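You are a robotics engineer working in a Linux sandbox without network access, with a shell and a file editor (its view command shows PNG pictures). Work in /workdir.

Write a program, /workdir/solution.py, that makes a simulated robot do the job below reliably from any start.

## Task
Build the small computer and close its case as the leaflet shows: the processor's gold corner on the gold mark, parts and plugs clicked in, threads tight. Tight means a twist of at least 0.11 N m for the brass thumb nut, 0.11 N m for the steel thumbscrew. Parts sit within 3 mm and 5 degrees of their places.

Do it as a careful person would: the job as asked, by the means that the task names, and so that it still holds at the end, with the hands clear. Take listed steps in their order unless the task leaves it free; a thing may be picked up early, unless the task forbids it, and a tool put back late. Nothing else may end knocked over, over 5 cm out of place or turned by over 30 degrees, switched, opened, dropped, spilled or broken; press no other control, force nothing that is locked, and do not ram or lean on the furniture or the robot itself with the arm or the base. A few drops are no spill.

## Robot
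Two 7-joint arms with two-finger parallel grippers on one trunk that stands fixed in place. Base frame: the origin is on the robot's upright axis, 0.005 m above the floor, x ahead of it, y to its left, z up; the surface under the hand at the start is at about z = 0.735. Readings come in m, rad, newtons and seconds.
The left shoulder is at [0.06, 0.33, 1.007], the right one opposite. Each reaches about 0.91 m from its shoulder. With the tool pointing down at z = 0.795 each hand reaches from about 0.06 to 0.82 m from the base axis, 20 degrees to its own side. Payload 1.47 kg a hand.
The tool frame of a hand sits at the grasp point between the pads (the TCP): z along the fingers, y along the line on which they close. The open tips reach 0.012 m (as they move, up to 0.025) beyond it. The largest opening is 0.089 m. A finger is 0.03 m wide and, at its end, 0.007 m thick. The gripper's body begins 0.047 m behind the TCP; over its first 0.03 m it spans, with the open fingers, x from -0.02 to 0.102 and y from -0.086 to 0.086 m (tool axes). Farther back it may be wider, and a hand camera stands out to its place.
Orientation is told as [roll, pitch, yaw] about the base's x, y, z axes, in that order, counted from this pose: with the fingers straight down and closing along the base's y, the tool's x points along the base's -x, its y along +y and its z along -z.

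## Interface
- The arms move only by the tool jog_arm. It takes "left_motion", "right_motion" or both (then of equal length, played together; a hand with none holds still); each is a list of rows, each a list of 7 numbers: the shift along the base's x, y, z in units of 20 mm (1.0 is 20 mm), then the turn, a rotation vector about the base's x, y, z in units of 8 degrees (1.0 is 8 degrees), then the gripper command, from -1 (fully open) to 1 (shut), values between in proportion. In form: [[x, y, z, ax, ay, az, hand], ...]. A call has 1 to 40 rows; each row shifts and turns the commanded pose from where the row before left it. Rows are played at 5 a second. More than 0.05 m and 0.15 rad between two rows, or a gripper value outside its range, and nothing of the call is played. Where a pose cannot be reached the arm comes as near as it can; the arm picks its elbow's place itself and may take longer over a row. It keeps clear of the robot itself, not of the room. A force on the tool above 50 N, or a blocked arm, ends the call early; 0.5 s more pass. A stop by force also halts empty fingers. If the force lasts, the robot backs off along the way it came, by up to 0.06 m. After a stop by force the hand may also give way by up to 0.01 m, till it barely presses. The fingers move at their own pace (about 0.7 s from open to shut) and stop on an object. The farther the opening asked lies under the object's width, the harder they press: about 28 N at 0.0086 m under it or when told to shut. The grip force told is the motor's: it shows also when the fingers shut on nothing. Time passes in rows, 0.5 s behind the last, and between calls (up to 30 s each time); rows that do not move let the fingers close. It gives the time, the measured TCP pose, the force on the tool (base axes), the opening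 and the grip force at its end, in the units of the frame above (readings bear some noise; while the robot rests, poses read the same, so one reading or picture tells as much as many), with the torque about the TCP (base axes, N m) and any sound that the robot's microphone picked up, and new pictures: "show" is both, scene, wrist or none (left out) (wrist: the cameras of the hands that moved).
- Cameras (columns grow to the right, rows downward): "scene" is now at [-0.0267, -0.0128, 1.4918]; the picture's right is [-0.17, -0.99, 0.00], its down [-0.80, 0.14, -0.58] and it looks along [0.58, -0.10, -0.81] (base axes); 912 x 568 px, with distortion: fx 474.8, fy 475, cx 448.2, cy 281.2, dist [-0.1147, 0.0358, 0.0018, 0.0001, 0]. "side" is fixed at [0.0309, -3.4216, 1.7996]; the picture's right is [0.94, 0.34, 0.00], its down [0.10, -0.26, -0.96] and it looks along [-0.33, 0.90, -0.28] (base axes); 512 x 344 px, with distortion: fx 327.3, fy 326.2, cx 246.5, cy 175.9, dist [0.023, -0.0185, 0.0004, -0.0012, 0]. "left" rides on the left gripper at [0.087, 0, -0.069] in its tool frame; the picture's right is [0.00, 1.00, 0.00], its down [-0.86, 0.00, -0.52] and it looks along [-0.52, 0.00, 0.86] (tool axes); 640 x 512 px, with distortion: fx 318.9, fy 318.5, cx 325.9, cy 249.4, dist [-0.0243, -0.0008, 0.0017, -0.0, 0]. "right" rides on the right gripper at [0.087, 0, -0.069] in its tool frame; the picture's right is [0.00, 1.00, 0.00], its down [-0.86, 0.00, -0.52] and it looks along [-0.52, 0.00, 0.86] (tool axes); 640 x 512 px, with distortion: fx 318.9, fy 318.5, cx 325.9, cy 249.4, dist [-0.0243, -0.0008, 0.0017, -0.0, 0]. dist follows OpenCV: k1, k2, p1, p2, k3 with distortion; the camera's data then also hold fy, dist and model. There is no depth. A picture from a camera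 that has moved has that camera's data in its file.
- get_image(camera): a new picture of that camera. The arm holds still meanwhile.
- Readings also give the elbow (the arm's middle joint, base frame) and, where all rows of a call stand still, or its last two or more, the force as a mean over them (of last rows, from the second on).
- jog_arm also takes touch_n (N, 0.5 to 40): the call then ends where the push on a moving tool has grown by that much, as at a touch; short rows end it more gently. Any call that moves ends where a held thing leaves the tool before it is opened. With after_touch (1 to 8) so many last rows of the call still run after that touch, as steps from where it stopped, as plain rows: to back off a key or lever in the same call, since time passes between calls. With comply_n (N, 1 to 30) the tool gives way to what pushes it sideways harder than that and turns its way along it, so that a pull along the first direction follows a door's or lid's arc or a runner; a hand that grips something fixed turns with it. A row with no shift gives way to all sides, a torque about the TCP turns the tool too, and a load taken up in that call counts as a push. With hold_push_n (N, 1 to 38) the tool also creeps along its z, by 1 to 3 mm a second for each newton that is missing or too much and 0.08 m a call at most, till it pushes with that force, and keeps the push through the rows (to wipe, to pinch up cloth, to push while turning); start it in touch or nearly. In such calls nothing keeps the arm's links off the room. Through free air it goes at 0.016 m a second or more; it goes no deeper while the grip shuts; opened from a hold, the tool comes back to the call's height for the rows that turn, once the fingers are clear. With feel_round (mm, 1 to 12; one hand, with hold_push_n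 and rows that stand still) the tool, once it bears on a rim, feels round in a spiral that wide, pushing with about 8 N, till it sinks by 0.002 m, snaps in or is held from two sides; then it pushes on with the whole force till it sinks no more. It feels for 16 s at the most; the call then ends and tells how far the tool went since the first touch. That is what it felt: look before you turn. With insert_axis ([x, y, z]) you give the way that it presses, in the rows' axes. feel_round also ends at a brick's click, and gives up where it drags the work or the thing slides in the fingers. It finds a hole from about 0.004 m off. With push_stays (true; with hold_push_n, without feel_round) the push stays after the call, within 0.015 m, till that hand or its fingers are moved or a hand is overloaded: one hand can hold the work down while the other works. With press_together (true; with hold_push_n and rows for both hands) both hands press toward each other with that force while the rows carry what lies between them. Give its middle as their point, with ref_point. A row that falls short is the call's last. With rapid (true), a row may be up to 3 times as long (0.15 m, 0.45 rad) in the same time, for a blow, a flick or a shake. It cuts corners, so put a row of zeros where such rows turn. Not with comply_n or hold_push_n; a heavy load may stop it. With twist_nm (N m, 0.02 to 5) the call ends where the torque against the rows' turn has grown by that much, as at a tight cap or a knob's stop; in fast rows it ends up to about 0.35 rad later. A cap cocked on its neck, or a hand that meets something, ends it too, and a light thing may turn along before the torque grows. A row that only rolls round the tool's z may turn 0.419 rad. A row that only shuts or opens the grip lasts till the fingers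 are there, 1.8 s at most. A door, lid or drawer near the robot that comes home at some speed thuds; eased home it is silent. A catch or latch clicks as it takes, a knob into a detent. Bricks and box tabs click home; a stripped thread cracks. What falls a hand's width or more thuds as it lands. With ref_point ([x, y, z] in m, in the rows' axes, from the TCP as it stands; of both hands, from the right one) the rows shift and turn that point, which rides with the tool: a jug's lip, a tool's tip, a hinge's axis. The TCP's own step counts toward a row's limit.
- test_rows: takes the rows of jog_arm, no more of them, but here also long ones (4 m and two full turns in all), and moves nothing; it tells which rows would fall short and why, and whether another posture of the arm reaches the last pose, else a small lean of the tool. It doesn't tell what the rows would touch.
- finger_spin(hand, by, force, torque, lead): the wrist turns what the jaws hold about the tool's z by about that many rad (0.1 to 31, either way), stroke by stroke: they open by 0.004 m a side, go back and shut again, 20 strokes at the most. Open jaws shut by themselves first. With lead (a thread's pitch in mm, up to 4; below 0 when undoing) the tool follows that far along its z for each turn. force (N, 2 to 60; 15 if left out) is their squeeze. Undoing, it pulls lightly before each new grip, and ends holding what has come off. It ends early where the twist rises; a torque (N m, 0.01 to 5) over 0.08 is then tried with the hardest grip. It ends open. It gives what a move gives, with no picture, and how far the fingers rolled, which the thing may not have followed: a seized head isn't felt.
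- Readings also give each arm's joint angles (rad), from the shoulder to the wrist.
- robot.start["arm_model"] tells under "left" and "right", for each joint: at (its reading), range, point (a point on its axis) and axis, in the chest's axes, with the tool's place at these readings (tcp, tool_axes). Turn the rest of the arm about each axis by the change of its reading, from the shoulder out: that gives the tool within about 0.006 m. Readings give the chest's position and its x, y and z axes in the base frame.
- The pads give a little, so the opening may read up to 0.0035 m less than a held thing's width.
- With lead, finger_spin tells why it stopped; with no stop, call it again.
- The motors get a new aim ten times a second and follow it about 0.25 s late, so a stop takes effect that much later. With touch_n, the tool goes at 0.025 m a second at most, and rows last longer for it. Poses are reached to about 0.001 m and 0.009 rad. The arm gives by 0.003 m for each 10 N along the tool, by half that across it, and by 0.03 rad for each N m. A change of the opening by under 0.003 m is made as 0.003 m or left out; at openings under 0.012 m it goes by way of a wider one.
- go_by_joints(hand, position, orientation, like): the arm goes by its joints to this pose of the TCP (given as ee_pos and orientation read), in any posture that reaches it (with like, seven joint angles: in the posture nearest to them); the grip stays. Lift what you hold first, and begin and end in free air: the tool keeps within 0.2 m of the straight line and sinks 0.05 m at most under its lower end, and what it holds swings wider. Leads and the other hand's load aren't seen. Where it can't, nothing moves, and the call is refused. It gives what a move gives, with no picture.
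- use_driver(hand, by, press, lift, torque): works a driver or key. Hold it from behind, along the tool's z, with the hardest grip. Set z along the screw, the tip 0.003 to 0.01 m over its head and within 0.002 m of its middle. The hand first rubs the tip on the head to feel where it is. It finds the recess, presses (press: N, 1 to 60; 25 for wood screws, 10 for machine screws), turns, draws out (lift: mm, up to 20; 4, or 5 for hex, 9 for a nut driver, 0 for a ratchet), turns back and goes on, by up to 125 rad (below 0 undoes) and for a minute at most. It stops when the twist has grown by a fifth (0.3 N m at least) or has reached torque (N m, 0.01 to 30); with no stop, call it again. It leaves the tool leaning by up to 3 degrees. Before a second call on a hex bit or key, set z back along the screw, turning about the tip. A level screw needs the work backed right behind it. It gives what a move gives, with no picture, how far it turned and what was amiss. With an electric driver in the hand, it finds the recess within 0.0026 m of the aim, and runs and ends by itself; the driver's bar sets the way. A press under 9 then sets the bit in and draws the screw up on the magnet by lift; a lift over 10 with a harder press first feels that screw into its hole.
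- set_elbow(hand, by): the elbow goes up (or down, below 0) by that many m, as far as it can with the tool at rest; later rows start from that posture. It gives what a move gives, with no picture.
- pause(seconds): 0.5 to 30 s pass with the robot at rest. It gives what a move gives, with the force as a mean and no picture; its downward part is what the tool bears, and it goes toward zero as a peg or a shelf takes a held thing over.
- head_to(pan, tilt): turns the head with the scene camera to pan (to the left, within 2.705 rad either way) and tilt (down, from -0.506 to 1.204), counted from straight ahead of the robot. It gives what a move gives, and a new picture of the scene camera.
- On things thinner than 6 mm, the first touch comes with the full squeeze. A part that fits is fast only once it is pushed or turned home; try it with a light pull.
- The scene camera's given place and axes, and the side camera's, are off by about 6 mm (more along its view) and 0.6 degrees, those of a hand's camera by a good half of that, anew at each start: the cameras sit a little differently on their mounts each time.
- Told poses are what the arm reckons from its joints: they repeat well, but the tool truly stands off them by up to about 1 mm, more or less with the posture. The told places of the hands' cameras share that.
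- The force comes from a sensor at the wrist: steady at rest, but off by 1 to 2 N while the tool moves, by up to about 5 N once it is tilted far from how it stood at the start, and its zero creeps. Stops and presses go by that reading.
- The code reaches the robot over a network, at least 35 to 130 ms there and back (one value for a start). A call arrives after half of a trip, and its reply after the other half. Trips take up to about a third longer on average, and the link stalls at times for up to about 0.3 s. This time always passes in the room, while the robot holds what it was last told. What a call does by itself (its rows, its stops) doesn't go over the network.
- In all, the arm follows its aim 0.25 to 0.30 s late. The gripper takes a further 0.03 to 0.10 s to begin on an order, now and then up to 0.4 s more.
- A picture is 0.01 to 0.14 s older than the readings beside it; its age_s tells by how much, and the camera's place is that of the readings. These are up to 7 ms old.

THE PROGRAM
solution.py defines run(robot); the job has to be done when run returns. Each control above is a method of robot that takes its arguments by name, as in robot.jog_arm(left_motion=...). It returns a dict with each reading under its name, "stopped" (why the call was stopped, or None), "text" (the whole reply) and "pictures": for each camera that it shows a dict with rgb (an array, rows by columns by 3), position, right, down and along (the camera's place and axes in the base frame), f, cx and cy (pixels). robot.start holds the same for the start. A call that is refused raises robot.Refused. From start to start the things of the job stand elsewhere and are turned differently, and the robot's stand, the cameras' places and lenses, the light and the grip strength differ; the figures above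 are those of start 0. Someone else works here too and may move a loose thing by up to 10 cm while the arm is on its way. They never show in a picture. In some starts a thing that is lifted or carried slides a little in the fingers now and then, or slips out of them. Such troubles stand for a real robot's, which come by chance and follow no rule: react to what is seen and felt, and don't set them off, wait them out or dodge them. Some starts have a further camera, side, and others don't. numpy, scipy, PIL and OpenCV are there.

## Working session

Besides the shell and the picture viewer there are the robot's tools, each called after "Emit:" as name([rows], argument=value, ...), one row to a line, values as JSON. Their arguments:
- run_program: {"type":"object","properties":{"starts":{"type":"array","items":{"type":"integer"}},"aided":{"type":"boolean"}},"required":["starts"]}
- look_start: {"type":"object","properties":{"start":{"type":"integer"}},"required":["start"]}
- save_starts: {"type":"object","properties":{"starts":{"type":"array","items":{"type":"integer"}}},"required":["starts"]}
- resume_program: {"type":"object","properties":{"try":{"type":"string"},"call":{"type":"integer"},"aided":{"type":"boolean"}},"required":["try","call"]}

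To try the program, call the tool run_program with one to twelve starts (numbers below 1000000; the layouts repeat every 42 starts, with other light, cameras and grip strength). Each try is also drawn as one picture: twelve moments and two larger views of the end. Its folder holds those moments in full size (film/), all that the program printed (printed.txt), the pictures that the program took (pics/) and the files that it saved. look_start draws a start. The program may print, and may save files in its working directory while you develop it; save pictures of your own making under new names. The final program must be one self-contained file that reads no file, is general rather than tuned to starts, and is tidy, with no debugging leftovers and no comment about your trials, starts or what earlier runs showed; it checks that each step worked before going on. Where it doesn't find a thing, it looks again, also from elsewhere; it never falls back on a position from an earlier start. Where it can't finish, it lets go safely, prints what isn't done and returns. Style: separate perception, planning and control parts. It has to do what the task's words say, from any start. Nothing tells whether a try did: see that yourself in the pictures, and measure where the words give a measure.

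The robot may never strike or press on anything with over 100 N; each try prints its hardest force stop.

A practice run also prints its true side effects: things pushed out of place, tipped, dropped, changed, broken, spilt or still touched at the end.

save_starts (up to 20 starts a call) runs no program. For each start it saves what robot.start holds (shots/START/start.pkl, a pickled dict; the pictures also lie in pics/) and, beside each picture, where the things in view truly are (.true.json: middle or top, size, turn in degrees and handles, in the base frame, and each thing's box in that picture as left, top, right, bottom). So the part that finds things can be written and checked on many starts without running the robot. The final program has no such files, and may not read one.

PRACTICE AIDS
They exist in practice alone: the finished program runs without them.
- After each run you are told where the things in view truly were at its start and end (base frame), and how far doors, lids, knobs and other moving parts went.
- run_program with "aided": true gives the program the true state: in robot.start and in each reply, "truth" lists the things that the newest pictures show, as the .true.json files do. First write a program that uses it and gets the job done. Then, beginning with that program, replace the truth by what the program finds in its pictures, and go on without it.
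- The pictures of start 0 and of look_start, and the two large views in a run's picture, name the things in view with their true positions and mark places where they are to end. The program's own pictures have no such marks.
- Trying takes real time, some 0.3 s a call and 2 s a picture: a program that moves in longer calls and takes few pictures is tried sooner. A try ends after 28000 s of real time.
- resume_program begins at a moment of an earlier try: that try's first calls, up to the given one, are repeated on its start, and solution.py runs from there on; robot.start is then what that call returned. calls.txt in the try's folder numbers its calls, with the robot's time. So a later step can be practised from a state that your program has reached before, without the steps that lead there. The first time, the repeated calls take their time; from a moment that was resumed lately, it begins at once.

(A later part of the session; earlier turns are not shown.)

```bash
cd /workdir && cat src/c2_parts.py src/r_hand.py src/t_job.py dev/exp.py dev/devlog.py
```

```text
@dataclass(eq=False)
class Grip:
    """A pose of the tool in a part's frame, the part's width between the pads, and the side that the tool slants in from."""
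    T: np.ndarray
    width: float
    cost: float = 0.0
    slant: tuple = (0, 0, 0)

    def backed(self, distance):
        return shift(*distance * unit(self.slant - self.T[:3, 2])) @ self.T


@dataclass(eq=False)
class Thing:
    name: str
    shape: Shape
    tilts: tuple = ((0, 0),)
    T: np.ndarray = None

    def __post_init__(self):
        self.bounds = self.shape.bounds()
        self.middle, self.size = self.bounds.centre[0], self.bounds.radius[0]

    @property
    def placed(self):
        return self.shape.at(self.T)

    def rests(self):
        """The poses in which it lies on a level: tipped about x, then y, by each pair of degrees in `tilts`."""
        poses = [turn(Y * about_y * DEG) @ turn(X * about_x * DEG) for about_x, about_y in self.tilts]
        return [shift(z=-self.shape.at(T).corners()[:, 2].min()) @ T for T in poses]


@dataclass(eq=False)
class Part(Thing):
    seat: np.ndarray = None      # where it belongs, in the case's frame
    depth: float = 0.0           # how far above its seat it meets the rim
    drop: float = 0.0            # how far above its seat the fingers may have to let it go
    rest: float = 0.0            # how far above its seat it rests until it is clicked in or screwed down
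    pitch: float = 0.0           # of its thread, in mm
    twins: tuple = (np.eye(4),)  # the turns that leave it looking the same
    grips: tuple = ()            # grips that can seat it
    spare_grips: tuple = ()      # grips that can only lift it
    presses: tuple = ()          # ways of setting the finger tips on its top
    home: tuple = None           # the name of the thing that holds it, and its pose there
    meeting: np.ndarray = None   # for a plug on its lead: where it changes hands, in the case's frame
    astray: bool = False         # whether it has left the place where it was last seen
    seated: bool = False

    @property
    def clicks(self):
        return self.rest > 0 and not self.pitch


def pinch(tips, along, closing, width, cost=0.0, slant=(0, 0, 0)):
    """The two grips, one for each side of the camera, that put the finger tips at a point (mm)."""
    tcp = np.array(tips) * MM - along * tip_reach(width * MM)
    return [Grip(facing(along, side * np.cross(closing, along), tcp), width * MM, cost, slant) for side in (1, -1)]


def top_pinch(tips, closing, width, slant=(0, 0, 0)):
    """Grips from straight above, and leaning ones that let the arm reach further."""
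    ways = [(-Z, 0)] + [(unit(side * np.cross(closing, Z) - Z), 0.4) for side in (-0.4, 0.4)]
    return [grip for along, cost in ways for grip in pinch(tips + (8 + 3 * cost) * Z + 8 * along, along, closing, width, cost, slant)]


def turns(count, axis=Z, height=0):
    return [shift_mm(z=height) @ turn(axis * 2 * np.pi * k / count) @ shift_mm(z=-height) for k in range(count)]


def parts_in_order():
    """The parts in the order of the leaflet."""
    upright, overturned, on_sides = (0, 0), (180, 0), ((90, 0), (-90, 0))
    processor = Part("processor", PROCESSOR, (upright, overturned), seat=shift_mm(-2.8, 54, 21.7), depth=3.2 * MM, drop=1.6 * MM,
                     grips=pinch((0, 0, 2.0), -Z, Y, 38) + pinch((0, 0, 2.0), -Z, X, 38), home=("tray", shift_mm(z=16)))
    cooler = Part("cooler", COOLER, (upright, overturned, (90, 0)), seat=shift_mm(-3, 53.8, 27), depth=12.2 * MM, twins=turns(2),
                  grips=top_pinch(24 * Z, Y, 58) + pinch((0, 0, 24), -Z, X, 58, 0.3))
    nuts = [Part(f"{name} thumb nut", NUT, ((0, 82.7), overturned), seat=shift_mm(x, y, 29.7), depth=10.9 * MM, rest=5 * MM, pitch=0.7,
                 twins=turns(12), grips=pinch((0, 0, 39.5), -Z, Y, 18),
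                 spare_grips=pinch((3, 0, 18), X, Y, 8) + pinch((2.5, 0, 2), bearing(0, 97.3), Y, 8, 0.3) + pinch((5, 0, 52), X, Y, 18, 0.3))
            for name, (x, y) in zip(("rear", "front"), STUD_PLACES)]
    cell = Part("clock cell", CELL, ((0, 90),), seat=shift_mm(-84.3, 77, 16.5), depth=7.2 * MM, rest=1.5 * MM, twins=turns(2),
                grips=pinch((0, 0, 11.5), -Z, X, 3.2), presses=pinch((0, 0, 20), -Z, Y, 0), home=("tray", shift_mm(0, -57, 4)))
    sink = Part("heat sink", HEAT_SINK, (upright, overturned, (90, 0), (0, 90)), seat=shift_mm(-60, 130, 17), depth=3.3 * MM, rest=1.5 * MM,
                twins=turns(2), grips=pinch((0, 0, 8), -Z, Y, 32) + pinch((0, 0, 8), -Z, X, 32, 0.1), presses=pinch((0, 0, 19.7), -Z, X, 0))
    memory = [Part(f"{name} memory module", MEMORY, on_sides, seat=shift_mm(-3, y, 16), depth=17.5 * MM, rest=1.5 * MM,
                   grips=top_pinch(19 * Z, Y, 6.8), presses=pinch((0, 0, 34), -Z, X, 0) + pinch((0, 0, 34), -Z, Y, 0),
                   home=("card holder", shift_mm(0, place, 4.5)))
              for name, y, place in (("left", 2, 25), ("right", -22, 63))]
    cards = [Part(name, shape, on_sides, seat=shift_mm(62, y, 16), depth=8.3 * MM, rest=1.5 * MM, grips=pinch((-2, 0, 48), -Z, Y, 1.6),
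                  presses=pinch((-2, 0, 64.3), -Z, X, 0), home=("card holder", shift_mm(0, place, 4.5)))
             for name, shape, y, place in (("sound card", SOUND_CARD, 111, -60), ("network card", NETWORK_CARD, 151, -14))]
    fan = Part("case fan", FAN, ((0, -90), (0, 90), upright), seat=shift_mm(99, 28, 48), depth=26 * MM, rest=1.5 * MM, twins=turns(4, X, 30),
               grips=pinch((-13, 0, 45), -bearing(180, 5), Y, 60), spare_grips=pinch((-2, 0, 24), -X, Y, 60) + pinch((2, 0, 24), X, Y, 60),
               presses=pinch((-4, 0, 60), -Z, Y, 0) + pinch((-3, 0, 61), -bearing(180, 10), X, 0))
    plugs = [Part(name, shape, seat=shift_mm(x, -49, 16.5), depth=6.9 * MM, rest=1.5 * MM, grips=grips, spare_grips=spare_grips,
                  presses=pinch((0, 0, 29.3), -Z, X, 9), home=("case", shift_mm(place, -159, height) @ turn(X * -90 * DEG)),
                  meeting=shift_mm(0.85 * x - 3, -115, 67) @ turn(X * -55 * DEG))
             for name, shape, x, place, height, grips, spare_grips in (
                 ("data plug", DATA_PLUG, -60, 6.5, 49.3, top_pinch((-7, 0, 18), Y, 8, -0.7 * X), pinch((0, 2.2, 0), Y, X, 15.7)),
                 ("power plug", POWER_PLUG, 22, 57, 50.7, top_pinch((-4, 0, 14), Y, 10.6, -0.7 * X), pinch((31, 3.3, 14.6), Y, Z, 29.3)))]
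    disks = [Part(f"{name} disk", DISK, ((0, 90),), seat=shift_mm(x, y, 6), depth=42 * MM, rest=1.5 * MM, twins=turns(2),
                  grips=top_pinch(78 * Z, X, 7), presses=pinch((0, 0, 100), -Z, Y, 0), home=("disk holder", shift_mm(place, 0, 5)))
             for name, (x, y), place in zip(("rear", "middle", "front"), BAY_PLACES, (-40, 0, 40))]
    hood = Part("hood", HOOD, seat=shift_mm(0, 0.5, 5), depth=118 * MM, grips=pinch((-10, 0, 128), -Z, X, 17.4))
    screws = [Part(f"{name} thumbscrew", SCREW, ((0, 90), (0, 59), overturned), seat=shift_mm(x, y, 115), depth=8.3 * MM, rest=4.5 * MM,
                   pitch=0.8, twins=turns(12),
                   grips=[grip for z, cost in ((13.5, 0), (17.3, 0.2), (18.5, 0.8)) for grip in pinch((0, 0, z), -Z, Y, 18, cost)],
                   spare_grips=pinch((6, 0, 0.3), X, Y, 18) + pinch((4, 0, 26), X, Y, 18) + pinch((0, 0, 7), Z, Y, 3.5)
                   + pinch((4, 0, -8.7), X, Y, 3.5) + pinch((10, 0, 20), bearing(0, 121), Y, 18))
              for name, (x, y) in zip(("left", "right"), SCREW_PLACES)]
    return [processor, cooler, *nuts, cell, sink, *memory, *cards, fan, *plugs, *disks, hood, *screws]
# ======================================================================================
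# Control: the hands, and the skills built from their moves
# ======================================================================================

TOOL_DOWN = pose(np.diag([-1.0, 1.0, -1.0]))


class Failed(Exception):
    """A step did not work out."""


class Hand:
    """One arm with its gripper and camera. Both hands share the robot's latest readings."""

    def __init__(self, robot, side, readings):
        self.robot, self.side, self.readings = robot, side, readings
        chest = pose(Rotation.from_matrix(np.array(readings["chest axes"]).T).as_matrix(), readings["chest position"])
        self.kinematics = Kinematics(robot.start["arm_model"][side], chest)
        self.mount, self.error = np.eye(4), np.eye(4)
        self.aim, self.opening = self.T, self.width
        self.part = self.grip = None
        self.clicked = False

    def _reading(self, name):
        return np.array(self.readings[f"{self.side}_{name}"], float)

    @property
    def T(self):
        told = pose(Rotation.from_euler("xyz", self._reading("orientation")).as_matrix(), self._reading("ee_pos"))
        return self.error @ told @ TOOL_DOWN

    @property
    def joints(self):
        return self._reading("joint angles")

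    @property
    def force(self):
        return self._reading("force")

    @property
    def width(self):
        return float(np.clip(self._reading("width"), 0, WIDEST))

    @property
    def load(self):
        """The box round the held part, in the tool's frame."""
        return self.part.bounds.at(inverse(self.grip.T)) if self.part else None

    @property
    def placed(self):
        return gripper_shape(self.width + bool(self.part) * MM).at(self.T)

    def correct(self, change):
        """Takes in by how much the tool truly stands off its reading; that holds until the arm swings elsewhere."""
        self.error, self.aim = rigid(change @ self.error), rigid(change @ self.aim)
        if self.part:
            self.part.T = self.T @ inverse(self.grip.T)

    def _call(self, control, aim=None, **arguments):
        """Runs a control. The robot goes on from `aim`, or from where the tool is if the call ended early."""
        try:
            reply = getattr(self.robot, control)(**arguments)
        except self.robot.Refused as refusal:
            log("REFUSED", self.side, control, self.joints, {k: np.array(v) for k, v in arguments.items()}, self.readings["left_joint angles"], self.readings["right_joint angles"])  #DEV
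            raise Failed(f"the robot refused a move: {refusal}") from refusal
        self.readings.update(reply)
        reply["short"] = bool(reply["stopped"]) or any("out of reach" in name for name in reply)
        self.aim = self.T if aim is None or reply["short"] else aim
        if self.part:
            self.part.T = self.T @ inverse(self.grip.T)
        heard = str(reply.get("heard"))
        self.clicked = heard.rfind("snap") > heard.rfind("pop") or self.clicked and "pop" not in heard
        log_call(self, control, aim, arguments, reply)  #DEV
        if self.part and self.width < max(0.5 * MM, self.grip.width - 6 * MM):
            self.part.astray, self.part = True, None
            raise Failed("it slipped out of the fingers")
        return reply

    def jog(self, targets, pace=0.2, rest=1, **options):
        """Moves straight through the poses at a pace in m/s, then rests for some rows."""
        grip, rows, before = float(np.clip(1 - self.opening / (WIDEST / 2), -1, 1)), [], self.aim
        for T in targets:
            step = step_between(before, T)
            count = int(np.ceil(max(np.linalg.norm(step[:3]) / (0.2 * pace), np.linalg.norm(step[3:]) / 0.12, 1e-6)))
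            rows += [[*(step / count / np.repeat((0.02, 8 * DEG), 3)).tolist(), grip]] * count
            before = T
        rows += [[0.0] * 6 + [grip]] * rest
        for first in range(0, len(rows), 40):
            reply = self._call("jog_arm", before, **{f"{self.side}_motion": rows[first:first + 40]}, **options)
            if reply["short"]:
                break
        return reply

    def glide(self, *targets, **options):
        """Moves straight through free air."""
        if self.jog(targets, **options)["short"]:
            raise Failed(f"the {self.side} hand was stopped on its way")

    def swing(self, *route):
        """Goes through postures by the joints; where the robot finds no way for that, the tool is led along the same path."""
        for joints in route:
            self.correct(inverse(self.error))
            path = self.kinematics.forward(np.linspace(self.joints, joints, 13))[0]
            orientation = Rotation.from_matrix((path[-1] @ TOOL_DOWN)[:3, :3]).as_euler("xyz")
            try:
                reply = self._call("go_by_joints", path[-1], hand=self.side, position=path[-1, :3, 3].tolist(),
                                   orientation=orientation.tolist(), like=joints.tolist())
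            except Failed:
                reply = self.jog(path[1:], pace=0.1)
            if reply["short"]:
                raise Failed(f"the {self.side} arm was stopped on its way")

    def touch(self, step, force, pace):
        """Goes on by a step, up to a touch; tells whether there was one."""
        return self.jog([shift(*step) @ self.aim], pace, touch_n=force)["short"]

    def loaded(self, T, force):
        """The aim at which the springy arm stands at a pose with that much more force on the tool."""
        return stepped(T, -self.kinematics.give(self.joints) @ force)

    def wiggle(self, T, radius):
        """Circles round a pose, out to a radius and back, while pressing down lightly."""
        ways = [min(1, 3 * share, 3 - 3 * share) * bearing(1080 * share) for share in np.linspace(0, 1, 25)]
        self.jog([self.loaded(shift(*radius * way) @ T, 3.5 * Z - 1.5 * way) for way in ways], rest=2)

    def bear_down(self, force, zero):
        """Presses straight down with about that force; tells the force that it came to."""
        self.jog([self.loaded(self.aim, force * Z + zero - self.force)], pace=0.02, rest=2)
        return self.force[2] - zero[2]

    def ease(self):
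        """Takes all force off without moving."""
        self.jog([self.T], pace=0.04, rest=2)

    def spin(self, angle, **options):
        reply = self._call("finger_spin", hand=self.side, by=angle, **options)
        self.opening = self.width
        return reply

    def set_opening(self, opening):
        if abs(opening - self.opening) > MM:
            self.opening = opening
            self.jog([])

    def let_go(self, opening):
        self.part = None
        self.set_opening(opening)

    def look(self, partner):
        picture = self.robot.get_image(camera=self.side)["pictures"][self.side]
        view = View(picture, self.mount, Shape.join([self.placed, partner.placed]))
        view.told = self.error @ view.told
        save_view(view, self)  #DEV
        return view
ATTEMPTS = 6


def persist(skill, *arguments):
    """Tries a skill until it works; tells the last reason if it never does."""
    for _ in range(ATTEMPTS):
        try:
            skill(*arguments)
            return None
        except Failed as failure:
            reason = str(failure)
            log("FAILED", reason)  #DEV
    return reason
ONLY=[]; ATTEMPTS=3
def run(robot):
    B=Builder(robot)
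    B.survey()
    pickle.dump(({h.side:h.mount for h in B.hands},B.scene.case.T),open('cal.pkl','wb')); pickle.dump([t.T for t in B.scene.things],open('found.pkl','wb'))
    pickle.dump({k:v for k,v in robot.start.items() if k!='pictures'},open('start.pkl','wb'))
    log('survey cpu',time.process_time())
    for part in B.scene.parts:
        if ONLY and not any(o in part.name for o in ONLY): continue
        TAG[0]=part.name.replace(' ','-'); log('PART',part.name,'cpu %.0f'%time.process_time())
        try: e=persist(B.install,part)
        except Exception as x: e=repr(x)[:80]; log('FAILED',traceback.format_exc())
        if e:
            print('FAILED',part.name,e)
            for h in B.hands:
                if h.part: B.look(h); h.let_go(h.width+0.01); h.jog([shift(z=0.05)@h.aim]); part.T=None
import pickle, time, traceback, os
cv2.setNumThreads(1)
LOG=open('log.txt','w')
np.set_printoptions(precision=2,suppress=True,linewidth=200,legacy='1.25')
def log(*a): print(*a,file=LOG,flush=True)
NCALL=[0]; TAG=['survey']
PLAIN=('time','stopped','text','pictures','short','truth','chest position','chest axes','head pan, tilt')
def pp(T): return np.r_[T[:3,3]*1e3,Rotation.from_matrix(T[:3,:3]).as_euler('xyz',degrees=True)].round(1)
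def tw(A,B): return (twist_between(A,B)*np.repeat((1e3,1/DEG),3)).round(2)
def log_call(hand,control,aim,arguments,reply):
    NCALL[0]+=1
    extra={k:v for k,v in reply.items() if k not in PLAIN and not k.startswith(('left_','right_','stopped','stops so')) and 'joints allow' not in k}
    opts={k:v for k,v in arguments.items() if k not in('hand','position','orientation','like','insert_axis') and 'motion' not in k}
    log('      #%d t=%.1f'%(NCALL[0],reply['time']),hand.side[0].upper(),control[:3],opts or '','p',(hand.T[:3,3]*1e3).round(1),'err',None if aim is None else ((hand.T-aim)[:3,3]*1e3).round(1),'F',hand.force.round(1),'w %.1f'%(hand.width*1e3),(reply['stopped'] or '').replace('the force on the tool changed by as much as was asked','TOUCH').split('; the commanded')[0],extra or '')
def save_view(v,hand):
    NCALL[0]+=1; v.n=NCALL[0]
    pickle.dump(dict(rgb=v.rgb,told=v.told,K=v.K,dist=v.dist,tool=hand.T,width=hand.width,side=hand.side,q=hand.joints,tag=TAG[0],blinds=[getattr(v.blinds,n) for n in Shape.FIELDS]),open('v_%03d_%s_%s.pkl'%(NCALL[0],hand.side,TAG[0]),'wb'))
def note_fit(scene,part,fit,views):
    if views: pickle.dump(dict(part=part.name,guess=part.T,T=fit.T,views=[(v.n,v.T) for v in views],things=[t.T for t in scene.things]),open('f_%03d_%s%s.pkl'%(NCALL[0],TAG[0],'' if isinstance(part,Part) else '_holder'),'wb'))
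```

```bash
cd /workdir && cat src/n_grasps.py
```

```text
APPROACH = 0.055
HOVER = 0.008
HAND_OVER_COST, SET_ASIDE_COST = 3.0, 11.0
FIRST_TURN = 1.6
HOOD_LIFT, HOOD_TURNING_PLACE = 0.14, (0.56, -0.33)
GIVING_SLACK, TAKING_SLACK = 0.012, 0.018


@dataclass(eq=False)
class Stance:
    """How a hand stands to a part, and the opening that leaves its fingers room there."""
    hand: "Hand"
    grip: Grip
    twin: np.ndarray
    opening: float
    cost: float
    later: list = ()

    def tool(self, part_pose, back=0.0):
        return part_pose @ self.twin @ self.grip.backed(back)


def cheapest(stances):
    return min((stance for stance in stances if np.isfinite(stance.cost)), key=lambda stance: stance.cost, default=None)


def backward(T, distance):
    return T @ shift(z=-distance)


def upward(T, distance):
    return shift(z=1.3 * distance) @ T


def finger_room(poses, width, scenery):
    """The opening for a grip that passes through some tool poses, and a cost that grows as the room shrinks."""
    scenery = scenery[np.linalg.norm(scenery.centre - poses[0][:3, 3], axis=1) < scenery.radius + 0.3]

    def free(opening, nudge=np.eye(4)):
        return all(gripper_shape(min(opening, WIDEST)).at(nudge @ T).clearance(scenery, 0.002) > 0.2 * MM for T in poses)

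    slacks = list(itertools.takewhile(lambda slack: free(width + slack), np.array((0, 3, 5, 8, 12, 18, 26)) * MM))
    if len(slacks) < 2:
        return WIDEST, np.inf
    sideways = unit(np.cross(poses[0][:3, 1], Z))
    blocked = sum(not free(width + slacks[-1] / 2, shift(*sideways * step * MM)) for step in (-4, -1.5, 1.5, 4))
    return min(width + min(slacks[-1], MM + 0.65 * slacks[-1]), WIDEST), 0.15 * (7 - len(slacks)) ** 2 + 0.5 * blocked ** 2


def waists(part):
    """Places where a part as it lies has two opposite faces side by side: the middle, the way across and the width."""
    shape, up, found = part.shape[part.shape.hard], part.T[2, :3], {}
    for i in np.argsort(-np.prod(shape.half, 1))[:3]:
        R, half, centre = shape.R[i], shape.half[i], shape.centre[i]
        closings = list(R.T)
        if shape.round[i]:
            level = unit(np.cross(R[:, 2], up + 0.01 * R[:, 0]))
            closings[:2] = axis_rotations(R[:, 2], np.array((0, -12, 12, -24, 24, -60, 60, 90)) * DEG) @ level
        top, along = centre + up * (0.999 - shape[[i]].cast(centre + up, -up[None])[0]), R[:, half.argmax()] * half.max()
        places = [centre, top] + [centre + share * along for share in (-0.7, 0.7) if half.max() > 0.012]
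        for closing, place in itertools.product((way for way in closings if abs(way @ up) < 0.55), places):
            (near, _, facing_near), (far, _, facing_far) = (shape.cast(place + side * closing, -side * closing[None]) for side in (1, -1))
            if min(facing_near[0] @ closing, -facing_far[0] @ closing) > 0.98 and 2 - near[0] - far[0] < WIDEST - 0.01:
                middle = place + closing * (far - near) / 2
                found[tuple(np.r_[middle * 400, np.abs(closing) * 20, closing @ up * 20].round())] = middle, closing, 2 - near[0] - far[0]
    return found.values()


def loose_grips(part, scenery):
    """Grips from above that have room on a part as it lies, with the deepest bite for each way of standing to it."""
    up = part.T[2, :3]
    scenery = scenery[np.linalg.norm(scenery.centre - part.T[:3, 3], axis=1) < scenery.radius + 0.25].at(inverse(part.T))
    for (middle, closing, width), lean, aside in itertools.product(waists(part), (0, -0.45, 0.45), (0, -12, 12)):
        along = unit(closing * (closing @ up) - up + lean * np.cross(closing, up))
        lever = np.linalg.norm(np.cross(middle - part.middle, up))
        for bite in (14, 8, 4, 2.5, 1.5):
            tips = middle / MM + bite * along + aside * np.cross(closing, along)
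            grips = [grip for grip in pinch(tips, along, closing, round(width / MM, 1), 3 / min(bite, 15 - abs(aside)) + 30 * lever + abs(lean))
                     if all(gripper_shape(grip.width + slack).at(grip.T).clearance(scenery, 0.002) > 0.2 * MM for slack in (3 * MM, 0))]
            if grips and gripper_shape(grips[0].width + 1.5 * MM).at(grips[0].T).clearance(part.shape, 0.002) > 0.5 * MM:
                yield from grips
                break


@functools.lru_cache(200)
def second_grips(part, grip):
    """The grips that have room on a part beside a first one: each with its twin, its opening and that room."""
    def swept(width, slack):
        opened = gripper_shape(min(width + slack, WIDEST))
        return Shape.join([gripper_shape(width), opened, opened.at(shift(z=-0.025))])

    holding, found = swept(grip.width, GIVING_SLACK).at(grip.T), []
    for new in (*part.grips, *part.spare_grips):
        taking = swept(new.width, TAKING_SLACK).at(new.T)
        for twin in (twin for twin in part.twins if (twin @ new.T)[:3, 2] @ grip.T[:3, 2] < 0.3):
            room = taking.at(twin).clearance(holding, 0.005)
            if room > 0.3 * MM:
                found.append((new, twin, min(new.width + TAKING_SLACK, WIDEST), room))
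    return found


class Planner:
    """Chooses grips, viewpoints and routes for the hands as they stand in the scene."""

    def __init__(self, scene, hands):
        self.scene, self.hands = scene, hands
        self.failures = []  # the hands and tool poses at which a step went wrong
        self.parked = {hand: Reach(hand.kinematics, scene.obstacles()).posture([self.parking(hand)])[0] for hand in hands}

    @staticmethod
    def parking(hand):
        return facing(-Z, X, (0.4, 0.34 if hand.side == "left" else -0.43, 1.13))

    def partner(self, hand):
        return self.hands[hand is self.hands[0]]

    def reach(self, hand, partner_joints=None, without=None, hands_meet=False, load=None):
        partner = self.partner(hand)
        places, radii = Reach(partner.kinematics, None, load=partner.load).balls(partner.joints if partner_joints is None else partner_joints)
        count = len(partner.kinematics.ball_radii if hands_meet else radii)
        return Reach(hand.kinematics, self.scene.obstacles(hand.part, without), (places[:, :count], radii[:count]), load or hand.load)

    def route(self, hand, poses):
        """Postures that lead to above the first pose, in a posture that suits them all; None if there are none."""
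        reach = self.reach(hand, hands_meet=bool(self.partner(hand).part))
        joints, cost = reach.posture([reach.above(poses[0]), *poses], hand.joints)
        return self.reach(hand).route(hand.joints, joints) if np.isfinite(cost) else None

    def carrying(self, part, start, end):
        """The poses through which a plug or the hood is carried straight; none for parts that swing with the arm."""
        if part.meeting is not None:
            return [shift(z=0.006) @ halfway(start, end), end]
        if part is not self.scene.hood:
            return []
        height, yaw = self.scene.level + HOOD_LIFT, wrap(yaw_of(end) - yaw_of(start))
        turning = [flat_pose(*HOOD_TURNING_PLACE, height, yaw_of(start) + angle) for angle in np.linspace(0, yaw, 6)]
        nearer = shift(*self.scene.case.T[:3, 0] * min(0, 0.62 - start[0, 3])) @ start
        return [shift(z=0.04) @ start] + [shift(z=height - T[2, 3]) @ T for T in (nearer, *turning, end)] + [end]

    def stances(self, part, part_pose, hand, grip, way_out, carried=(), twins=None):
        """A stance for each twin of a part at a pose; `way_out` gives the tool's pose before or after."""
        scenery = self.scene.finger_obstacles(part)
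        load = None if grip in part.presses else part.bounds.at(inverse(grip.T))
        reach = self.reach(hand, self.parked[self.partner(hand)], part, load=load)
        for twin in twins or part.twins:
            T, *later = (pose @ twin @ grip.T for pose in (part_pose, *carried))
            if T[2, 2] < -0.3:
                opening, cost = finger_room([T, way_out(T, 0.02), way_out(T, APPROACH), *later], grip.width, scenery)
                if np.isfinite(cost):
                    cost += reach.posture([reach.above(way_out(T, APPROACH)), T, *later])[1]
                    cost += sum(1 + (gap(T, tool)[1] < 0.1) for other, tool in self.failures if other is hand and gap(T, tool)[0] < 0.06)
                    yield Stance(hand, grip, twin, opening, cost, later)

    def seating(self, part, hand, grip):
        """The best stance for setting a part into its seat with a grip."""
        if part.pitch and grip.T[2, 2] > -0.98:
            return None
        seat = self.scene.case.T @ shift(z=part.drop) @ part.seat
        further = [seat @ turn(-Z * FIRST_TURN * share) for share in (0.5, 1) if part.pitch]
        if part.meeting is not None and not hand.part:
            further.append(self.scene.case.T @ part.meeting)
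        return cheapest(self.stances(part, seat, hand, grip, upward, further))

    def pressing(self, part):
        """The best stance for pressing on the top of a part that rests in its seat."""
        return cheapest(stance for hand, grip in itertools.product(self.hands, part.presses)
                        for stance in self.stances(part, self.scene.case.T @ part.seat, hand, grip, upward))

    def free_place(self, hand):
        """A tool pose at which the held part touches the bench in a free place, or None."""
        part, scene = hand.part, self.scene
        spots = apply(scene.case.T, [(x, y, 0.02) for x in np.arange(-0.17, 0.16, 0.03) for y in np.arange(-0.5, 0.52, 0.03)])
        room = scene.scenery(part, scene.bench).distance(spots) - part.size
        attitudes = [hand.aim] * int(hand.aim[2, 2] < -0.7) + [facing(-Z, bearing(yaw)) for yaw in (0, -90, 90)]
        for spot in spots[np.argsort(0.05 * np.linalg.norm(spots - hand.aim[:3, 3], axis=1) - np.minimum(room, 0.06))[:40]]:
            for attitude in attitudes:
                lying = pose(attitude[:3, :3], spot) @ inverse(hand.grip.T)
                lowest = Shape.join([part.shape, gripper_shape(hand.grip.width).at(hand.grip.T)]).at(lying).corners()[:, 2].min()
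                lying = shift(z=scene.level - lowest) @ lying
                if cheapest(self.stances(part, shift(z=0.002) @ lying, hand, hand.grip, upward, twins=part.twins[:1])):
                    return lying @ hand.grip.T
        return None

    def takings(self, part, giver, grip, costs):
        """The stances in which the other hand can take a part from a grip, with the costs from there on."""
        taker = self.partner(giver)
        return [Stance(taker, new, twin, opening, HAND_OVER_COST + new.cost + costs[taker, new] - 50 * room)
                for new, twin, opening, room in second_grips(part, grip) if np.isfinite(costs[taker, new])]

    def costs_to_seat(self, part):
        """For each hand and grip, the cost of getting the part seated from there, by hand-overs if need be."""
        costs = {}
        for hand, grip in itertools.product(self.hands, (*part.grips, *part.spare_grips)):
            seating = self.seating(part, hand, grip) if grip in part.grips else None
            costs[hand, grip] = seating.cost if seating else np.inf
        for _ in range(2 if part.spare_grips else 0):
            costs = {key: min([cost, *(stance.cost for stance in self.takings(part, *key, costs))]) for key, cost in costs.items()}
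        return costs

    def picking(self, part, costs):
        """The stance in which to pick a part up: with its own grips if they have room, else with any that has."""
        def rate(options, twins=None):
            for hand, grip, cost in options:
                for stance in self.stances(part, part.T, hand, grip, backward, carried, twins) if np.isfinite(cost) else ():
                    stance.cost += grip.cost + cost + 3 * abs(stance.tool(part.T)[2, 1])
                    yield stance

        def onward(hand, grip):
            ways = [self.seating(part, hand, grip), *self.takings(part, hand, grip, costs)]
            return min([SET_ASIDE_COST, *(way.cost + 1 for way in ways if way)])

        carried = self.carrying(part, part.T, self.scene.case.T @ (part.seat if part.meeting is None else part.meeting))
        stances = list(rate((*key, cost) for key, cost in costs.items()))
        if part is not self.scene.hood and not any(stance.cost < 8 for stance in stances):
            scenery = self.scene.finger_obstacles(part)
            grips = sorted(loose_grips(part, scenery), key=lambda grip: grip.cost + finger_room([part.T @ grip.T], grip.width, scenery)[1])
            stances += rate(((hand, grip, onward(hand, grip)) for grip in grips[:40] for hand in self.hands), part.twins[:1])
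        return cheapest(stances)

    def meeting(self, giver, taking):
        """The pose at which a part is best handed over, and its cost."""
        if giver.part.meeting is not None:
            return self.scene.case.T @ giver.part.meeting, 0
        given, taken = giver.grip.T, taking.tool(np.eye(4))
        across = unit(given[:3, 2] - taken[:3, 2])
        spread = facing(across, given[:3, 2] + taken[:3, 2] + 0.01 * given[:3, 0], giver.part.middle)
        toward_taker = -Y if giver.side == "left" else Y
        alone, best = self.reach(giver, self.parked[taking.hand]), (None, np.inf)
        alone.other_balls = None
        rolls = (0, -35, 35) if given[:3, 2] @ taken[:3, 2] > -0.9 else (0, -90, 90, 180)
        for (y, surcharge), yaw, roll in itertools.product(((0.2, 0), (0.08, 0.3)), (0, -35, 35), rolls):
            T = shift(*apply(self.scene.case.T, (-0.05, y, 0.06))) @ turn(Z * yaw * DEG) @ turn(Y * roll * DEG) \
                @ facing(toward_taker, -Z) @ inverse(spread)
            T = max((alone.above(T @ tool) @ inverse(tool) for tool in (given, taken)), key=lambda raised: raised[2, 3])
            joints, cost = alone.posture([T @ given, T @ given @ shift(z=-APPROACH)], giver.joints)
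            if cost + surcharge < best[1]:
                beside = self.reach(taking.hand, joints, giver.part, hands_meet=True)
                cost += surcharge + 4 * (T[2, 3] - self.scene.level) + beside.posture([T @ taken @ shift(z=-2 * APPROACH), T @ taken])[1]
                best = min(best, (T, cost), key=lambda option: option[1])
        return best

    def route_to_see(self, hand, target, sights):
        """A route to the first of some sights of a target (direction, distance, camera sides) that the hand can get to."""
        partner = self.partner(hand)
        raised = Reach(partner.kinematics, self.scene.obstacles()).posture([shift(z=0.04) @ partner.aim], partner.joints, 20)[0]
        reach = self.reach(hand, None if raised is None else np.array([partner.joints, raised]))
        for direction, distance, sides in sights:
            poses = [T for T in (tool_to_see(target, direction, distance, side) for side in sides) if reach.hand_room(T) > 0.022]
            joints, cost, T = min(((*reach.posture([T], hand.joints), T) for T in poses), key=lambda option: option[1], default=(0, np.inf, 0))
            if cost < 1.3 and reach.room(joints).min() > 0.018:
                route = reach.route(hand.joints, joints)
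                if route:
                    return route
        return []

    def route_to_watch(self, holder):
        """A route to where the other hand's camera best tells where a held part is."""
        part, hand = holder.part, self.partner(holder)
        foot = part.T @ shift(z=part.depth / 2)
        scenery = Shape.join([self.scene.scenery(part), gripper_shape(holder.width).at(holder.T)])
        target, nearest = apply(part.T, part.middle * (1, 1, 0.5)), 0.19 + part.size

        def information(camera):
            edges = Edges(View.imagined(camera), part.placed, scenery, 3 + 30 * part.size)
            J = edges.jacobian(foot) * np.repeat((MM, DEG), 3) * edges.weight[:, None]
            return J.T @ J

        def doubt(direction):
            variances = np.diag(np.linalg.inv(known + information(facing(-direction, Z, target + direction * nearest))))
            crossing = max(0, (unit(holder.kinematics.shoulder - target) - unit(hand.kinematics.shoulder - target)) @ direction)
            return variances @ (1, 1, 0.3, 0.1, 0.1, 0) * (1 + 6 * crossing)

        known = information(holder.T @ CAMERA_ON_TOOL) + np.eye(6)
        directions = [bearing(azimuth, tilt) for azimuth in range(0, 360, 30) for tilt in (40, 58)]
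        sights = [(value * (nearest + further) ** 2, direction, nearest + further)
                  for direction, value in zip(directions, map(doubt, directions)) for further in (0, 0.04, 0.09)]
        return self.route_to_see(hand, target, [(direction, distance, [side * unit(np.cross(Z, direction)) - Z for side in (0, -1, 1, -9, 9)])
                                                for _, direction, distance in sorted(sights, key=lambda sight: sight[0])])
```

```bash
cd /workdir && cat src/c1_shapes.py src/f_scene.py
```

```text
def spot(x, y, z, diameter, colour=BLACK):
    """A hole or print on a level face."""
    return rod(x, y, (z, z + 0.05), diameter, colour, hard=False)


def case_shape():
    """The open case with its board: x toward the rear wall, y to the left, z up from the bench."""
    frame = (box(235, (-171.4, 172.4), (0, 5), DARK, sharp=False) + box((115, 116.5), (-169, 170), (5, 122), GREY)
             + box((-113, -111), (-168.3, 169.5), (5, 28), GREY) + box((-111, 115), (167.5, 169.5), (5, 28), GREY)
             + box((-111, 115), (-168.3, -166.3), (5, 28), GREY) + box((-10, 115), (-162.8, -82.2), (5, 45.3), STEEL)
             + well(span(98.3, 26), span(28, 61), (46, 74), 1.8, BLACK))
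    for x, y in SCREW_PLACES:
        frame += box((96, 115), span(y, 16), (111, 122), GREY) + spot(x, y, 122, 4.6)
    for x, y in BAY_PLACES:
        frame += well(span(x, 8.6), span(y, 71.6), (5, 48), 1.7, ZINC)
    for x in (53.3, -21.2):
        frame += box(span(x, 12), (-81.5, -68.5), (5, 25.4), BLACK, sharp=False)
    for y in (146.5, 106.5):
        frame += box((106, 115), span(y, 15), (16, 24), GREY)
    board = box((-102, 110), (-61, 164.8), (14.4, 16), BOARD_GREEN) + box(span(-3, 48), span(54, 48), (16, 21.7), WHITE)
    for k, side in itertools.product(range(4), (-1, 1)):
        board += moved(shift_mm(-3, 54) @ turn(Z * k * np.pi / 2), box((20.6, 23.8), span(side * 16.5, 7), (21.7, 24.9), WHITE))
    for x, y in STUD_PLACES:
        board += rod(x, y, (16, 28), 9, STEEL) + rod(x, y, (28, 40.6), 4, STEEL)
    for x in np.linspace(-28, 26, 7):
        board += rod(x, 94, (16, 23.4), 6.1, STEEL)
    for y in (2, -22):
        board += box(span(-3, 138.4), span(y, 6.5), (16, 22), BLACK)
        board += box(span(-70, 8), span(y, 6.4), (22, 33.3), WHITE) + box(span(64, 8), span(y, 6.4), (22, 33.3), WHITE)
    for y, top in (((50, 68), 42.5), ((28, 44), 33.4), ((6, 22), 44.3), ((-32, -2), 29.3)):
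        board += box((86, 115), y, (16, top), STEEL)
    board += (well(span(-60, 32.8), span(130, 32.8), (16, 20.3), 1.9, BLACK) + box(span(-60, 22), span(130, 22), (16, 17), STEEL)
              + well(span(-85, 3.8), span(77, 20.8), (16, 23.7), 1.6, BLACK)
              + well(span(22, 50.8), span(-49, 9.8), (16, 23.4), 1.7, WHITE) + well(span(-60, 14.6), span(-49, 5.4), (16, 23), 1.5, RED)
              + well(span(60, 36.4), span(151, 3), (16, 24.3), 2.2, WHITE) + well(span(60, 22.4), span(111, 3), (16, 24.3), 2.2, WHITE))
    return Shape.of(frame, board)


def tray_shape():
    """The tray, from the middle of the processor's stand; its block has holes for nuts and screws."""
    return Shape.of(box(44, (-277, 33), (0, 4), GREY), box(30, (-272, -97), (4, TRAY_TOP), GREY), box(29, 29, (4, 16), GREY),
                    well(span(0, 4), span(-57, 21), (4, 13.5), 2.8, GREY),
                    *(spot(0, y, TRAY_TOP, 9) for y in NUT_HOLES), *(spot(0, y, TRAY_TOP, 4.2) for y in SCREW_HOLES))


def card_rack_shape():
    solids = box(152, (-92, 86), (0, 4), GREY)
    for y in (63, 25):
        solids += box(100, span(y, 8), (4, 9), GREY, sharp=False)
    for y in (-14, -60):
        solids += box((-54, 48), span(y, 8), (4, 13), GREY, sharp=False) + box((-54, -45), span(y, 8), (4, 25), GREY, sharp=False)
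    return Shape.of(solids)


def card_shape(colour, port_colour, tab):
    return Shape.of(box((-51.5, 50.6), 1.6, (8.5, 64.3), colour), box(span(-2, tab), 1.6, (0, 8.5), BRASS, sharp=False),
                    box((50.6, 51.6), (-16, 2), (8, 76), STEEL), box((32.6, 50.6), (-13.8, -0.8), (16, 56), port_colour),
                    box(span(-13.5, 16.2), (-2.3, -0.8), span(38, 16), BLACK))


def fan_shape():
    """The case fan, upright, with the struts of its hub toward +x."""
    face = spot(0, 0, 12.5, 56.6, (40, 65, 100)) + rod(0, 0, (12.5, 12.6), 25.2, WHITE, hard=False)
    for x, y in itertools.product((-25, 25), repeat=2):
        face += spot(x, y, 12.5, 4.1, DARK)
    struts = box(57, 3.4, (12.5, 12.6), WHITE, hard=False) + box(3.4, 57, (12.5, 12.6), WHITE, hard=False)
    return Shape.of(box(25, 60, (0, 60), WHITE), moved(shift_mm(z=30) @ turn(Y * np.pi / 2), face + struts),
                    moved(shift_mm(z=30) @ turn(Y * -np.pi / 2), face))


def hood_shape():
    vents = [spot(x, y, 118.3, 5.3) for x in np.linspace(-64, 44, 13) for y in np.linspace(88, 142, 7)]
    handle = (70, 68, 62)
    return Shape.of(box(236, 346, (0, 118.3), DARK), box(span(-10, 17.4), 109, (140, 151.5), handle),
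                    *(box(span(-10, 17.4), span(y, 11), (118.3, 140), handle) for y in (-49, 49)), *vents)


STUD_PLACES, SCREW_PLACES = ((41, 54), (-47, 54)), ((104, 80), (104, -79))
BAY_PLACES = ((-32.2, -123), (-62.2, -123), (-92.2, -123))
TRAY_TOP, NUT_HOLES, SCREW_HOLES = 17, (-117, -162), (-207, -252)

CASE, TRAY, CARD_RACK, HOOD, FAN = case_shape(), tray_shape(), card_rack_shape(), hood_shape(), fan_shape()
CASE_BULK = Shape.of(box(235, 345, (0, 50), GREY), box((83, 117), 340, (0, 122), GREY), box((-40, 83), (-165, -50), (0, 85), GREY))
BENCH = Shape.of(box((0, 710), (-1247, 0), (-30, 0), BENCH_BLUE))
WALLS = Shape.of(box(4000, (22, 500), (-700, 1500), WHITE), box((720, 1200), 4000, (-700, 1500), WHITE))
TRUNK = Shape.of(box((-100, 200), 940, (700, 745), DARK), box((-160, 0), 150, (700, 1560), DARK))
LEAFLET = Shape.of(moved(turn(Y * 30 * DEG), box((0, 2), 420, (0, 297), WHITE)))
FLOOR = Shape.of(box(9000, 9000, (-20, 0), (150, 140, 115), sharp=False))
DISK_RACK = Shape.of(box(116, 90, (0, 4), GREY), *(well(span(x, 8), span(0, 71.2), (4, 29.4), 2.7, GREY) for x in (-40, 0, 40)))
PROCESSOR = Shape.of(box(40, 40, (0, 1.9), CARD_GREEN), box(37, 37, (1.9, 4.8), (185, 182, 185)))
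COOLER = Shape.of(box(58, 57, (3, 25.5), ZINC), box(58, 58, (25.5, 39.8), BLACK), box(36, 36, (0, 3), ORANGE, sharp=False),
                  box(106, 16, (1.5, 3.2), STEEL), spot(44, 0, 3.2, 5), spot(-44, 0, 3.2, 5), spot(0, 0, 39.8, 22, DARK))
HEAT_SINK = Shape.of(box(32, 32, (0, 4), ORANGE), *(box(32, span(y, 1.4), (4, 19.7), ORANGE) for y in np.linspace(-15.3, 15.3, 8)))
NUT = Shape.of(rod(0, 0, (0, 38.6), 8, BRASS), rod(0, 0, (38.6, 48.8), 18, BRASS))
SCREW = Shape.of(rod(0, 0, (0, 8.3), 3.5, NICKEL), rod(0, 0, (8.3, 12), 10.5, NICKEL), rod(0, 0, (12, 22), 18, NICKEL))
CELL = Shape.of(moved(shift_mm(z=10) @ turn(Y * np.pi / 2), rod(0, 0, 3.2, 20, STEEL)))
MEMORY = Shape.of(box(133, 1.4, (0, 31.5), BOARD_GREEN), box(124, 6.8, (8, 34), BLUE))
SOUND_CARD, NETWORK_CARD = card_shape((140, 35, 35), BLACK, 21), card_shape(CARD_GREEN, STEEL, 35)
DISK = Shape.of(box(7, 70, (0, 100), DARK), box(7.1, 60, (27, 95.5), (175, 172, 165), hard=False))
POWER_PLUG = Shape.of(box(50, 9.2, (0, 7.2), BLACK), box(52, 10.6, (7.2, 29.3), DARK), rod(0, 0, (29.3, 37), 6.8, DARK))
DATA_PLUG = Shape.of(box(14, 4.9, (0, 7.2), BLACK), box(15.7, 7.6, (7.2, 29.3), RED), rod(0, 0, (29.3, 34.5), 6, RED))
BENCH_HEIGHT = 0.738
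BENCH_BY_CASE = shift_mm(-242, 645)
LEAST_MERIT, SURE_MERIT = 0.25, 0.45


class Scene:
    """Where the things are, as far as the pictures have shown."""

    def __init__(self, parts):
        self.case, self.bench, self.leaflet, self.tray = (Thing(*named) for named in (
            ("case", CASE), ("bench", BENCH), ("leaflet", LEAFLET), ("tray", TRAY)))
        self.card_rack, self.disk_rack = Thing("card holder", CARD_RACK), Thing("disk holder", DISK_RACK)
        self.parts, self.hood = parts, next(part for part in parts if part.shape is HOOD)
        self.things = [self.case, self.bench, self.leaflet, self.tray, self.card_rack, self.disk_rack, *parts]

    @property
    def level(self):
        return self.case.T[2, 3]

    def scenery(self, *without):
        return Shape.join([FLOOR] + [thing.placed for thing in self.things if thing.T is not None and thing not in without])

    def held_by(self, thing):
        return [part for part in self.parts if part.home and part.home[0] == thing.name]

    def holder_of(self, part):
        return next((thing for thing in self.things if part in self.held_by(thing)), None)

    def laden(self, thing):
        """The shape of a thing with the parts that it holds, and the scenery round them."""
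        held = self.held_by(thing)
        return Shape.join([thing.shape, *(part.shape.at(part.home[1]) for part in held)]), self.scenery(thing, *held)

    def move(self, thing, T):
        """Gives a thing a new pose, or none; the parts that it holds go with it."""
        thing.T = T
        for part in self.held_by(thing):
            part.T = None if T is None else T @ part.home[1]

    def obstacles(self, *without):
        """Coarse boxes for the arms to keep off; until the case is found, room for any layout."""
        if self.case.T is None:
            walls = [WALLS[:1].at(flat_pose(x, 0.5, 0.7, yaw * DEG)) for x, yaw in ((0.1, 16), (0.65, -16))]
            return Shape.join([TRUNK, *walls, Shape.of(box((150, 2000), 3000, (0, 900), GREY), box((720, 2000), 3000, (0, 1010), GREY))])
        boxes = [TRUNK, WALLS.at(self.bench.T), CASE_BULK.at(self.case.T)]
        if self.hood.T is None or self.disk_rack.T is None:
            boxes.append(BENCH.at(self.bench.T @ shift(z=0.16)))
        return Shape.join(boxes + [thing.placed[thing.shape.hard] if thing.shape.hard.sum() < 5 else thing.bounds.at(thing.T)
                                   for thing in self.things[1:] if thing.T is not None and thing not in without
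                                   and (thing.T[2, 3] < self.level + 0.06 or thing is self.hood)])

    def finger_obstacles(self, part):
        """All that the fingers must keep off when they handle a part; they may graze the bench."""
        return Shape.join([self.scenery(part, self.bench), Shape.join([BENCH, WALLS]).at(self.bench.T @ shift_mm(z=-1))])

    def find_case(self, views):
        """Finds the case roughly; the bench and the leaflet get a first place beside it."""
        ground = Shape.of(box(9000, 9000, (700, 725), BENCH_BLUE))
        T = sweep(CASE, shift(0.57, 0, BENCH_HEIGHT), 0.22, 30, views, ground)[1]
        fit = fit_shape(CASE, T, freedom(T, (7, 7, 9), (0.3, 0.3, 2)), clearest_views(views, CASE.at(T), ground, 1), ground, 5, 2)
        log("find_case", round(fit.support, 2), fit.count, pp(fit.T))  #DEV
        if fit.support > 0.4 and fit.count > 500:
            self.case.T = flat_pose(*fit.T[:3, 3], yaw_of(fit.T))
            self.bench.T, self.leaflet.T = self.case.T @ BENCH_BY_CASE, self.case.T @ shift(0.18, 0.33)
        return self.case.T is not None

    def calibrate(self, views):
        """Fits the case in each view, then solves for its pose and for the errors of the cameras' mounts."""
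        mounts = list({id(view.mount): view.mount for view in views}.values())
        ground = FLOOR.at(shift(z=self.level))
        ground.colour = BENCH.colour
        for shifts, turns, tries in (((7, 7, 8), (0.3, 0.3, 2), 2), (1.5, 0.2, 1)):
            fits = [fit_shape(CASE, self.case.T, freedom(self.case.T, shifts, turns), [view], ground, 5, tries) for view in views]
            usable = [(view, fit) for view, fit in zip(views, fits) if fit.count > 300 and fit.support > 0.4]
            arm_error = np.diag(np.repeat((0.35 * MM, 0.04 * DEG), 3) ** 2)
            weights = [np.linalg.cholesky(np.linalg.inv(9 * fit.covariance + arm_error)).T for _, fit in usable]

            def residuals(unknown):
                case, errors = twisted(self.case.T, unknown[:6]), unknown[6:].reshape(-1, 6)
                mount_of = {id(mount): twisted(np.eye(4), error) for mount, error in zip(mounts, errors)}
                apart = [weight @ twist_between(case, view.told @ mount_of[id(view.mount)] @ inverse(view.T) @ fit.T)
                         for (view, fit), weight in zip(usable, weights)]
                return np.concatenate([*apart, case[2, :2] / (0.03 * DEG), (errors / np.repeat((8 * MM, 0.5 * DEG), 3)).ravel()])

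            solution = least_squares(residuals, np.zeros(6 + 6 * len(mounts)), loss="soft_l1", x_scale=MM)
            log("calibrate", len(usable), np.array([f.support for f in fits]), [f.count for f in fits], "rms", np.sqrt(np.mean(solution.fun ** 2)).round(2), solution.x * 1e3)  #DEV
            self.case.T = twisted(self.case.T, solution.x[:6])
            for mount, error in zip(mounts, solution.x[6:].reshape(-1, 6)):
                mount[:] = twisted(np.eye(4), error)
        return all(sum(view.mount is mount for view, _ in usable) >= 4 for mount in mounts)

    def fit(self, thing, guess, free, views, tries=1):
        shape, scenery = self.laden(thing)
        views = clearest_views(views, shape.at(guess), scenery)
        fit = fit_shape(shape, guess, free, views, scenery, min(1.6 + 35 * thing.size, 6), tries)
        fit.colour = colour_agreement(shape.at(fit.T), views, scenery)
        return fit

    def anchor(self, views):
        """For each view, the correction that puts the case in its place: the arm's error. Follows the case if it has slid."""
        def fit_each():
            shape = Shape.join([CASE, HOOD.at(self.hood.home[1])]) if self.hood.seated else CASE
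            scenery = self.scenery(self.case, self.hood.seated and self.hood)
            fits = [fit_shape(shape, self.case.T, freedom(self.case.T, 1.3, 0.18), [view], scenery, 5) for view in views]
            log("    anchor", *("%.2f %d %s" % (fit.support, fit.count, tw(self.case.T, fit.T)) for fit in fits))  #DEV
            return fits, max(fits, key=lambda fit: fit.count)

        fits, widest = fit_each()
        if widest.count > 150 and widest.support < 0.4:
            found = self.search(self.case, [self.case.T], 0.11, 30, views)
            if found.support > widest.support + 0.08:
                self.move(self.case, flat_pose(*found.T[:2, 3], self.level, yaw_of(found.T)))
                fits, widest = fit_each()
        good = [fit.count > 80 and fit.support > 0.3 for fit in fits]
        drift = sum(twist_between(self.case.T, fit.T) * usable for fit, usable in zip(fits, good)) / 4
        self.move(self.case, twisted(self.case.T, drift * (1, 1, 0, 0, 0, 1)))
        return [self.case.T @ inverse(fit.T) if usable else np.eye(4) for fit, usable in zip(fits, good)]

    def follow(self, thing, views, shifts, turns, frame=None, further=4):
        """Fits a thing near where it is thought to be, or further off if it is not there; tells whether it was seen."""
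        frame = shift(*apply(thing.T, thing.middle)) if frame is None else frame
        free = freedom(thing.T, shifts, turns, frame)
        near, far = self.fit(thing, thing.T, free, views), self.fit(thing, thing.T, (free.T * further).T, views, 3)
        fit = far if far.support > near.support + 0.05 else near
        log("    follow", thing.name, "near %.2f far %.2f c %.2f n %d" % (near.support, far.support, fit.colour, fit.count), "moved", tw(frame, fit.T @ inverse(thing.T) @ frame))  #DEV
        note_fit(self, thing, fit, views)  #DEV
        seen = fit.support > 0.3 and fit.count > 14 and fit.colour > 0.1
        if seen:
            self.move(thing, fit.T)
        return seen

    def follow_resting(self, part, views):
        """Fits a part that rests on something, after the holder that it stands in; tells whether it was seen."""
        holder = self.holder_of(part)
        return ((holder in (None, self.case) or self.follow(holder, views, (1, 1, 0), (0, 0, 0.4)))
                and self.follow(part, views, (1.5, 1.5, 0.3), (0.1, 0.1, 0.05 / part.size), further=(4, 4, 1, 1, 1, 4)))

    def settle(self, part, views):
        """Lets a loose part tilt or rise off the bench, if that fits the views clearly better."""
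        frame = shift(*apply(part.T, part.middle))
        level, free = (self.fit(part, part.T, freedom(part.T, *play, frame), views, 3)
                       for play in (((2, 2, 0.1), (0, 0, 3)), (2, (4, 4, 3))))
        log("    settle", part.name, "%.2f %.2f" % (level.support, free.support), tw(part.T, level.T), tw(part.T, free.T))  #DEV
        part.T = free.T if free.support > level.support + 0.08 else level.T

    def search(self, thing, guesses, reach, leeway, views):
        """The best fit of a thing that rests near one of the guesses."""
        shape, scenery = self.laden(thing)
        found = sorted((sweep(shape, T, reach, leeway, views, scenery) for T in guesses), key=lambda hit: -hit[0])
        log("  swept", [((apply(T, thing.middle)[:2] * 1e3).astype(int).tolist(), round(s, 2)) for s, T in found[:4]])  #DEV
        fits, play = [Fit(None)], 1.2 + 8 * thing.size
        for score, T in found[:3]:
            if score > 0.6 * found[0][0]:
                free = freedom(T, (play, play, 0.1), (0, 0, 1.5 + 0.1 / thing.size), shift(*apply(T, thing.middle)))
                fits += [self.fit(thing, T @ way, free, views) for way in turns(1 + (thing is self.hood))]
        fits.sort(key=lambda fit: -fit.merit)
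        log("search", thing.name, *("(%.2f s%.2f c%.2f n%d %s)" % (f.merit, f.support, f.colour, f.count, (apply(f.T, thing.middle)[:2] * 1e3).round()) for f in fits[:3] if f.T is not None))  #DEV
        return fits[0]

    def find_near(self, thing, guesses, leeway, views):
        """Finds a large thing within some 14 cm of a guess, by a finer search if need be; tells whether it was found."""
        fit = self.search(thing, guesses, 0.14, leeway, views)
        if fit.support < 0.35:
            tiles = [shift(x, y) @ T for T in guesses for x, y in itertools.product((-0.085, 0, 0.085), repeat=2)]
            fit = max(fit, self.search(thing, tiles, 0.045, leeway, views), key=lambda fit: fit.support)
        if fit.support > 0.22:
            self.move(thing, fit.T)
        return fit.support > 0.22

    def find_fixtures(self, views):
        """Finds the bench, the leaflet, the hood and the holders, with the parts that stand in them."""
        self.move(self.case, self.case.T)
        self.bench.T, self.leaflet.T = self.case.T @ BENCH_BY_CASE, None
        self.bench.T = fit_shape(BENCH, self.bench.T, freedom(self.bench.T, (8, 8, 0), (0, 0, 0.3), self.case.T), views,
                                 Shape.join([self.scenery(self.bench), TRUNK]), 12).T
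        return all([self.find_near(thing, [self.case.T @ shift(x, y) for x in xs], leeway, views) for thing, xs, y, leeway in (
            (self.hood, (-0.08, 0.04, 0.16), -0.43, 90), (self.leaflet, (0.22,), 0.33, 15), (self.tray, (-0.17,), 0.11, 15),
            (self.disk_rack, (-0.1,), 0.42, 60), (self.card_rack, (0.08,), 0.37, 45))])

    def find_loose(self, part, views):
        """Finds a part that lies on the bench, on any of its faces; tells whether it was found."""
        rests = [shift(*-apply(rest, part.middle)[:2]) @ rest for rest in part.rests()]
        lying, hiding = part.shape.at(rests[0]), Shape.join([TRUNK, self.scenery(part, self.bench)[1:]])
        grid = apply(self.bench.T, np.dstack(np.broadcast_arrays(*np.ogrid[0:0.6:0.003, -1.24:-0.01:0.003], lying.centre[:, 2].max())))
        spots, best = colour_spots(part.shape, np.median(part.bounds.half), grid, views, hiding, 5), Fit(None)
        for count, rest in enumerate(rests):
            if count < 2 or best.merit < SURE_MERIT:
                fit = self.search(part, [shift(x, y, self.level) @ rest for x, y, _ in spots], 0.8 * min(part.size, 0.025), 180, views)
                best = fit if fit.merit > best.merit else best
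        if best.merit > LEAST_MERIT:
            part.T, part.home, part.astray = best.T, None, False
            self.settle(part, views)
        return best.merit > LEAST_MERIT
```

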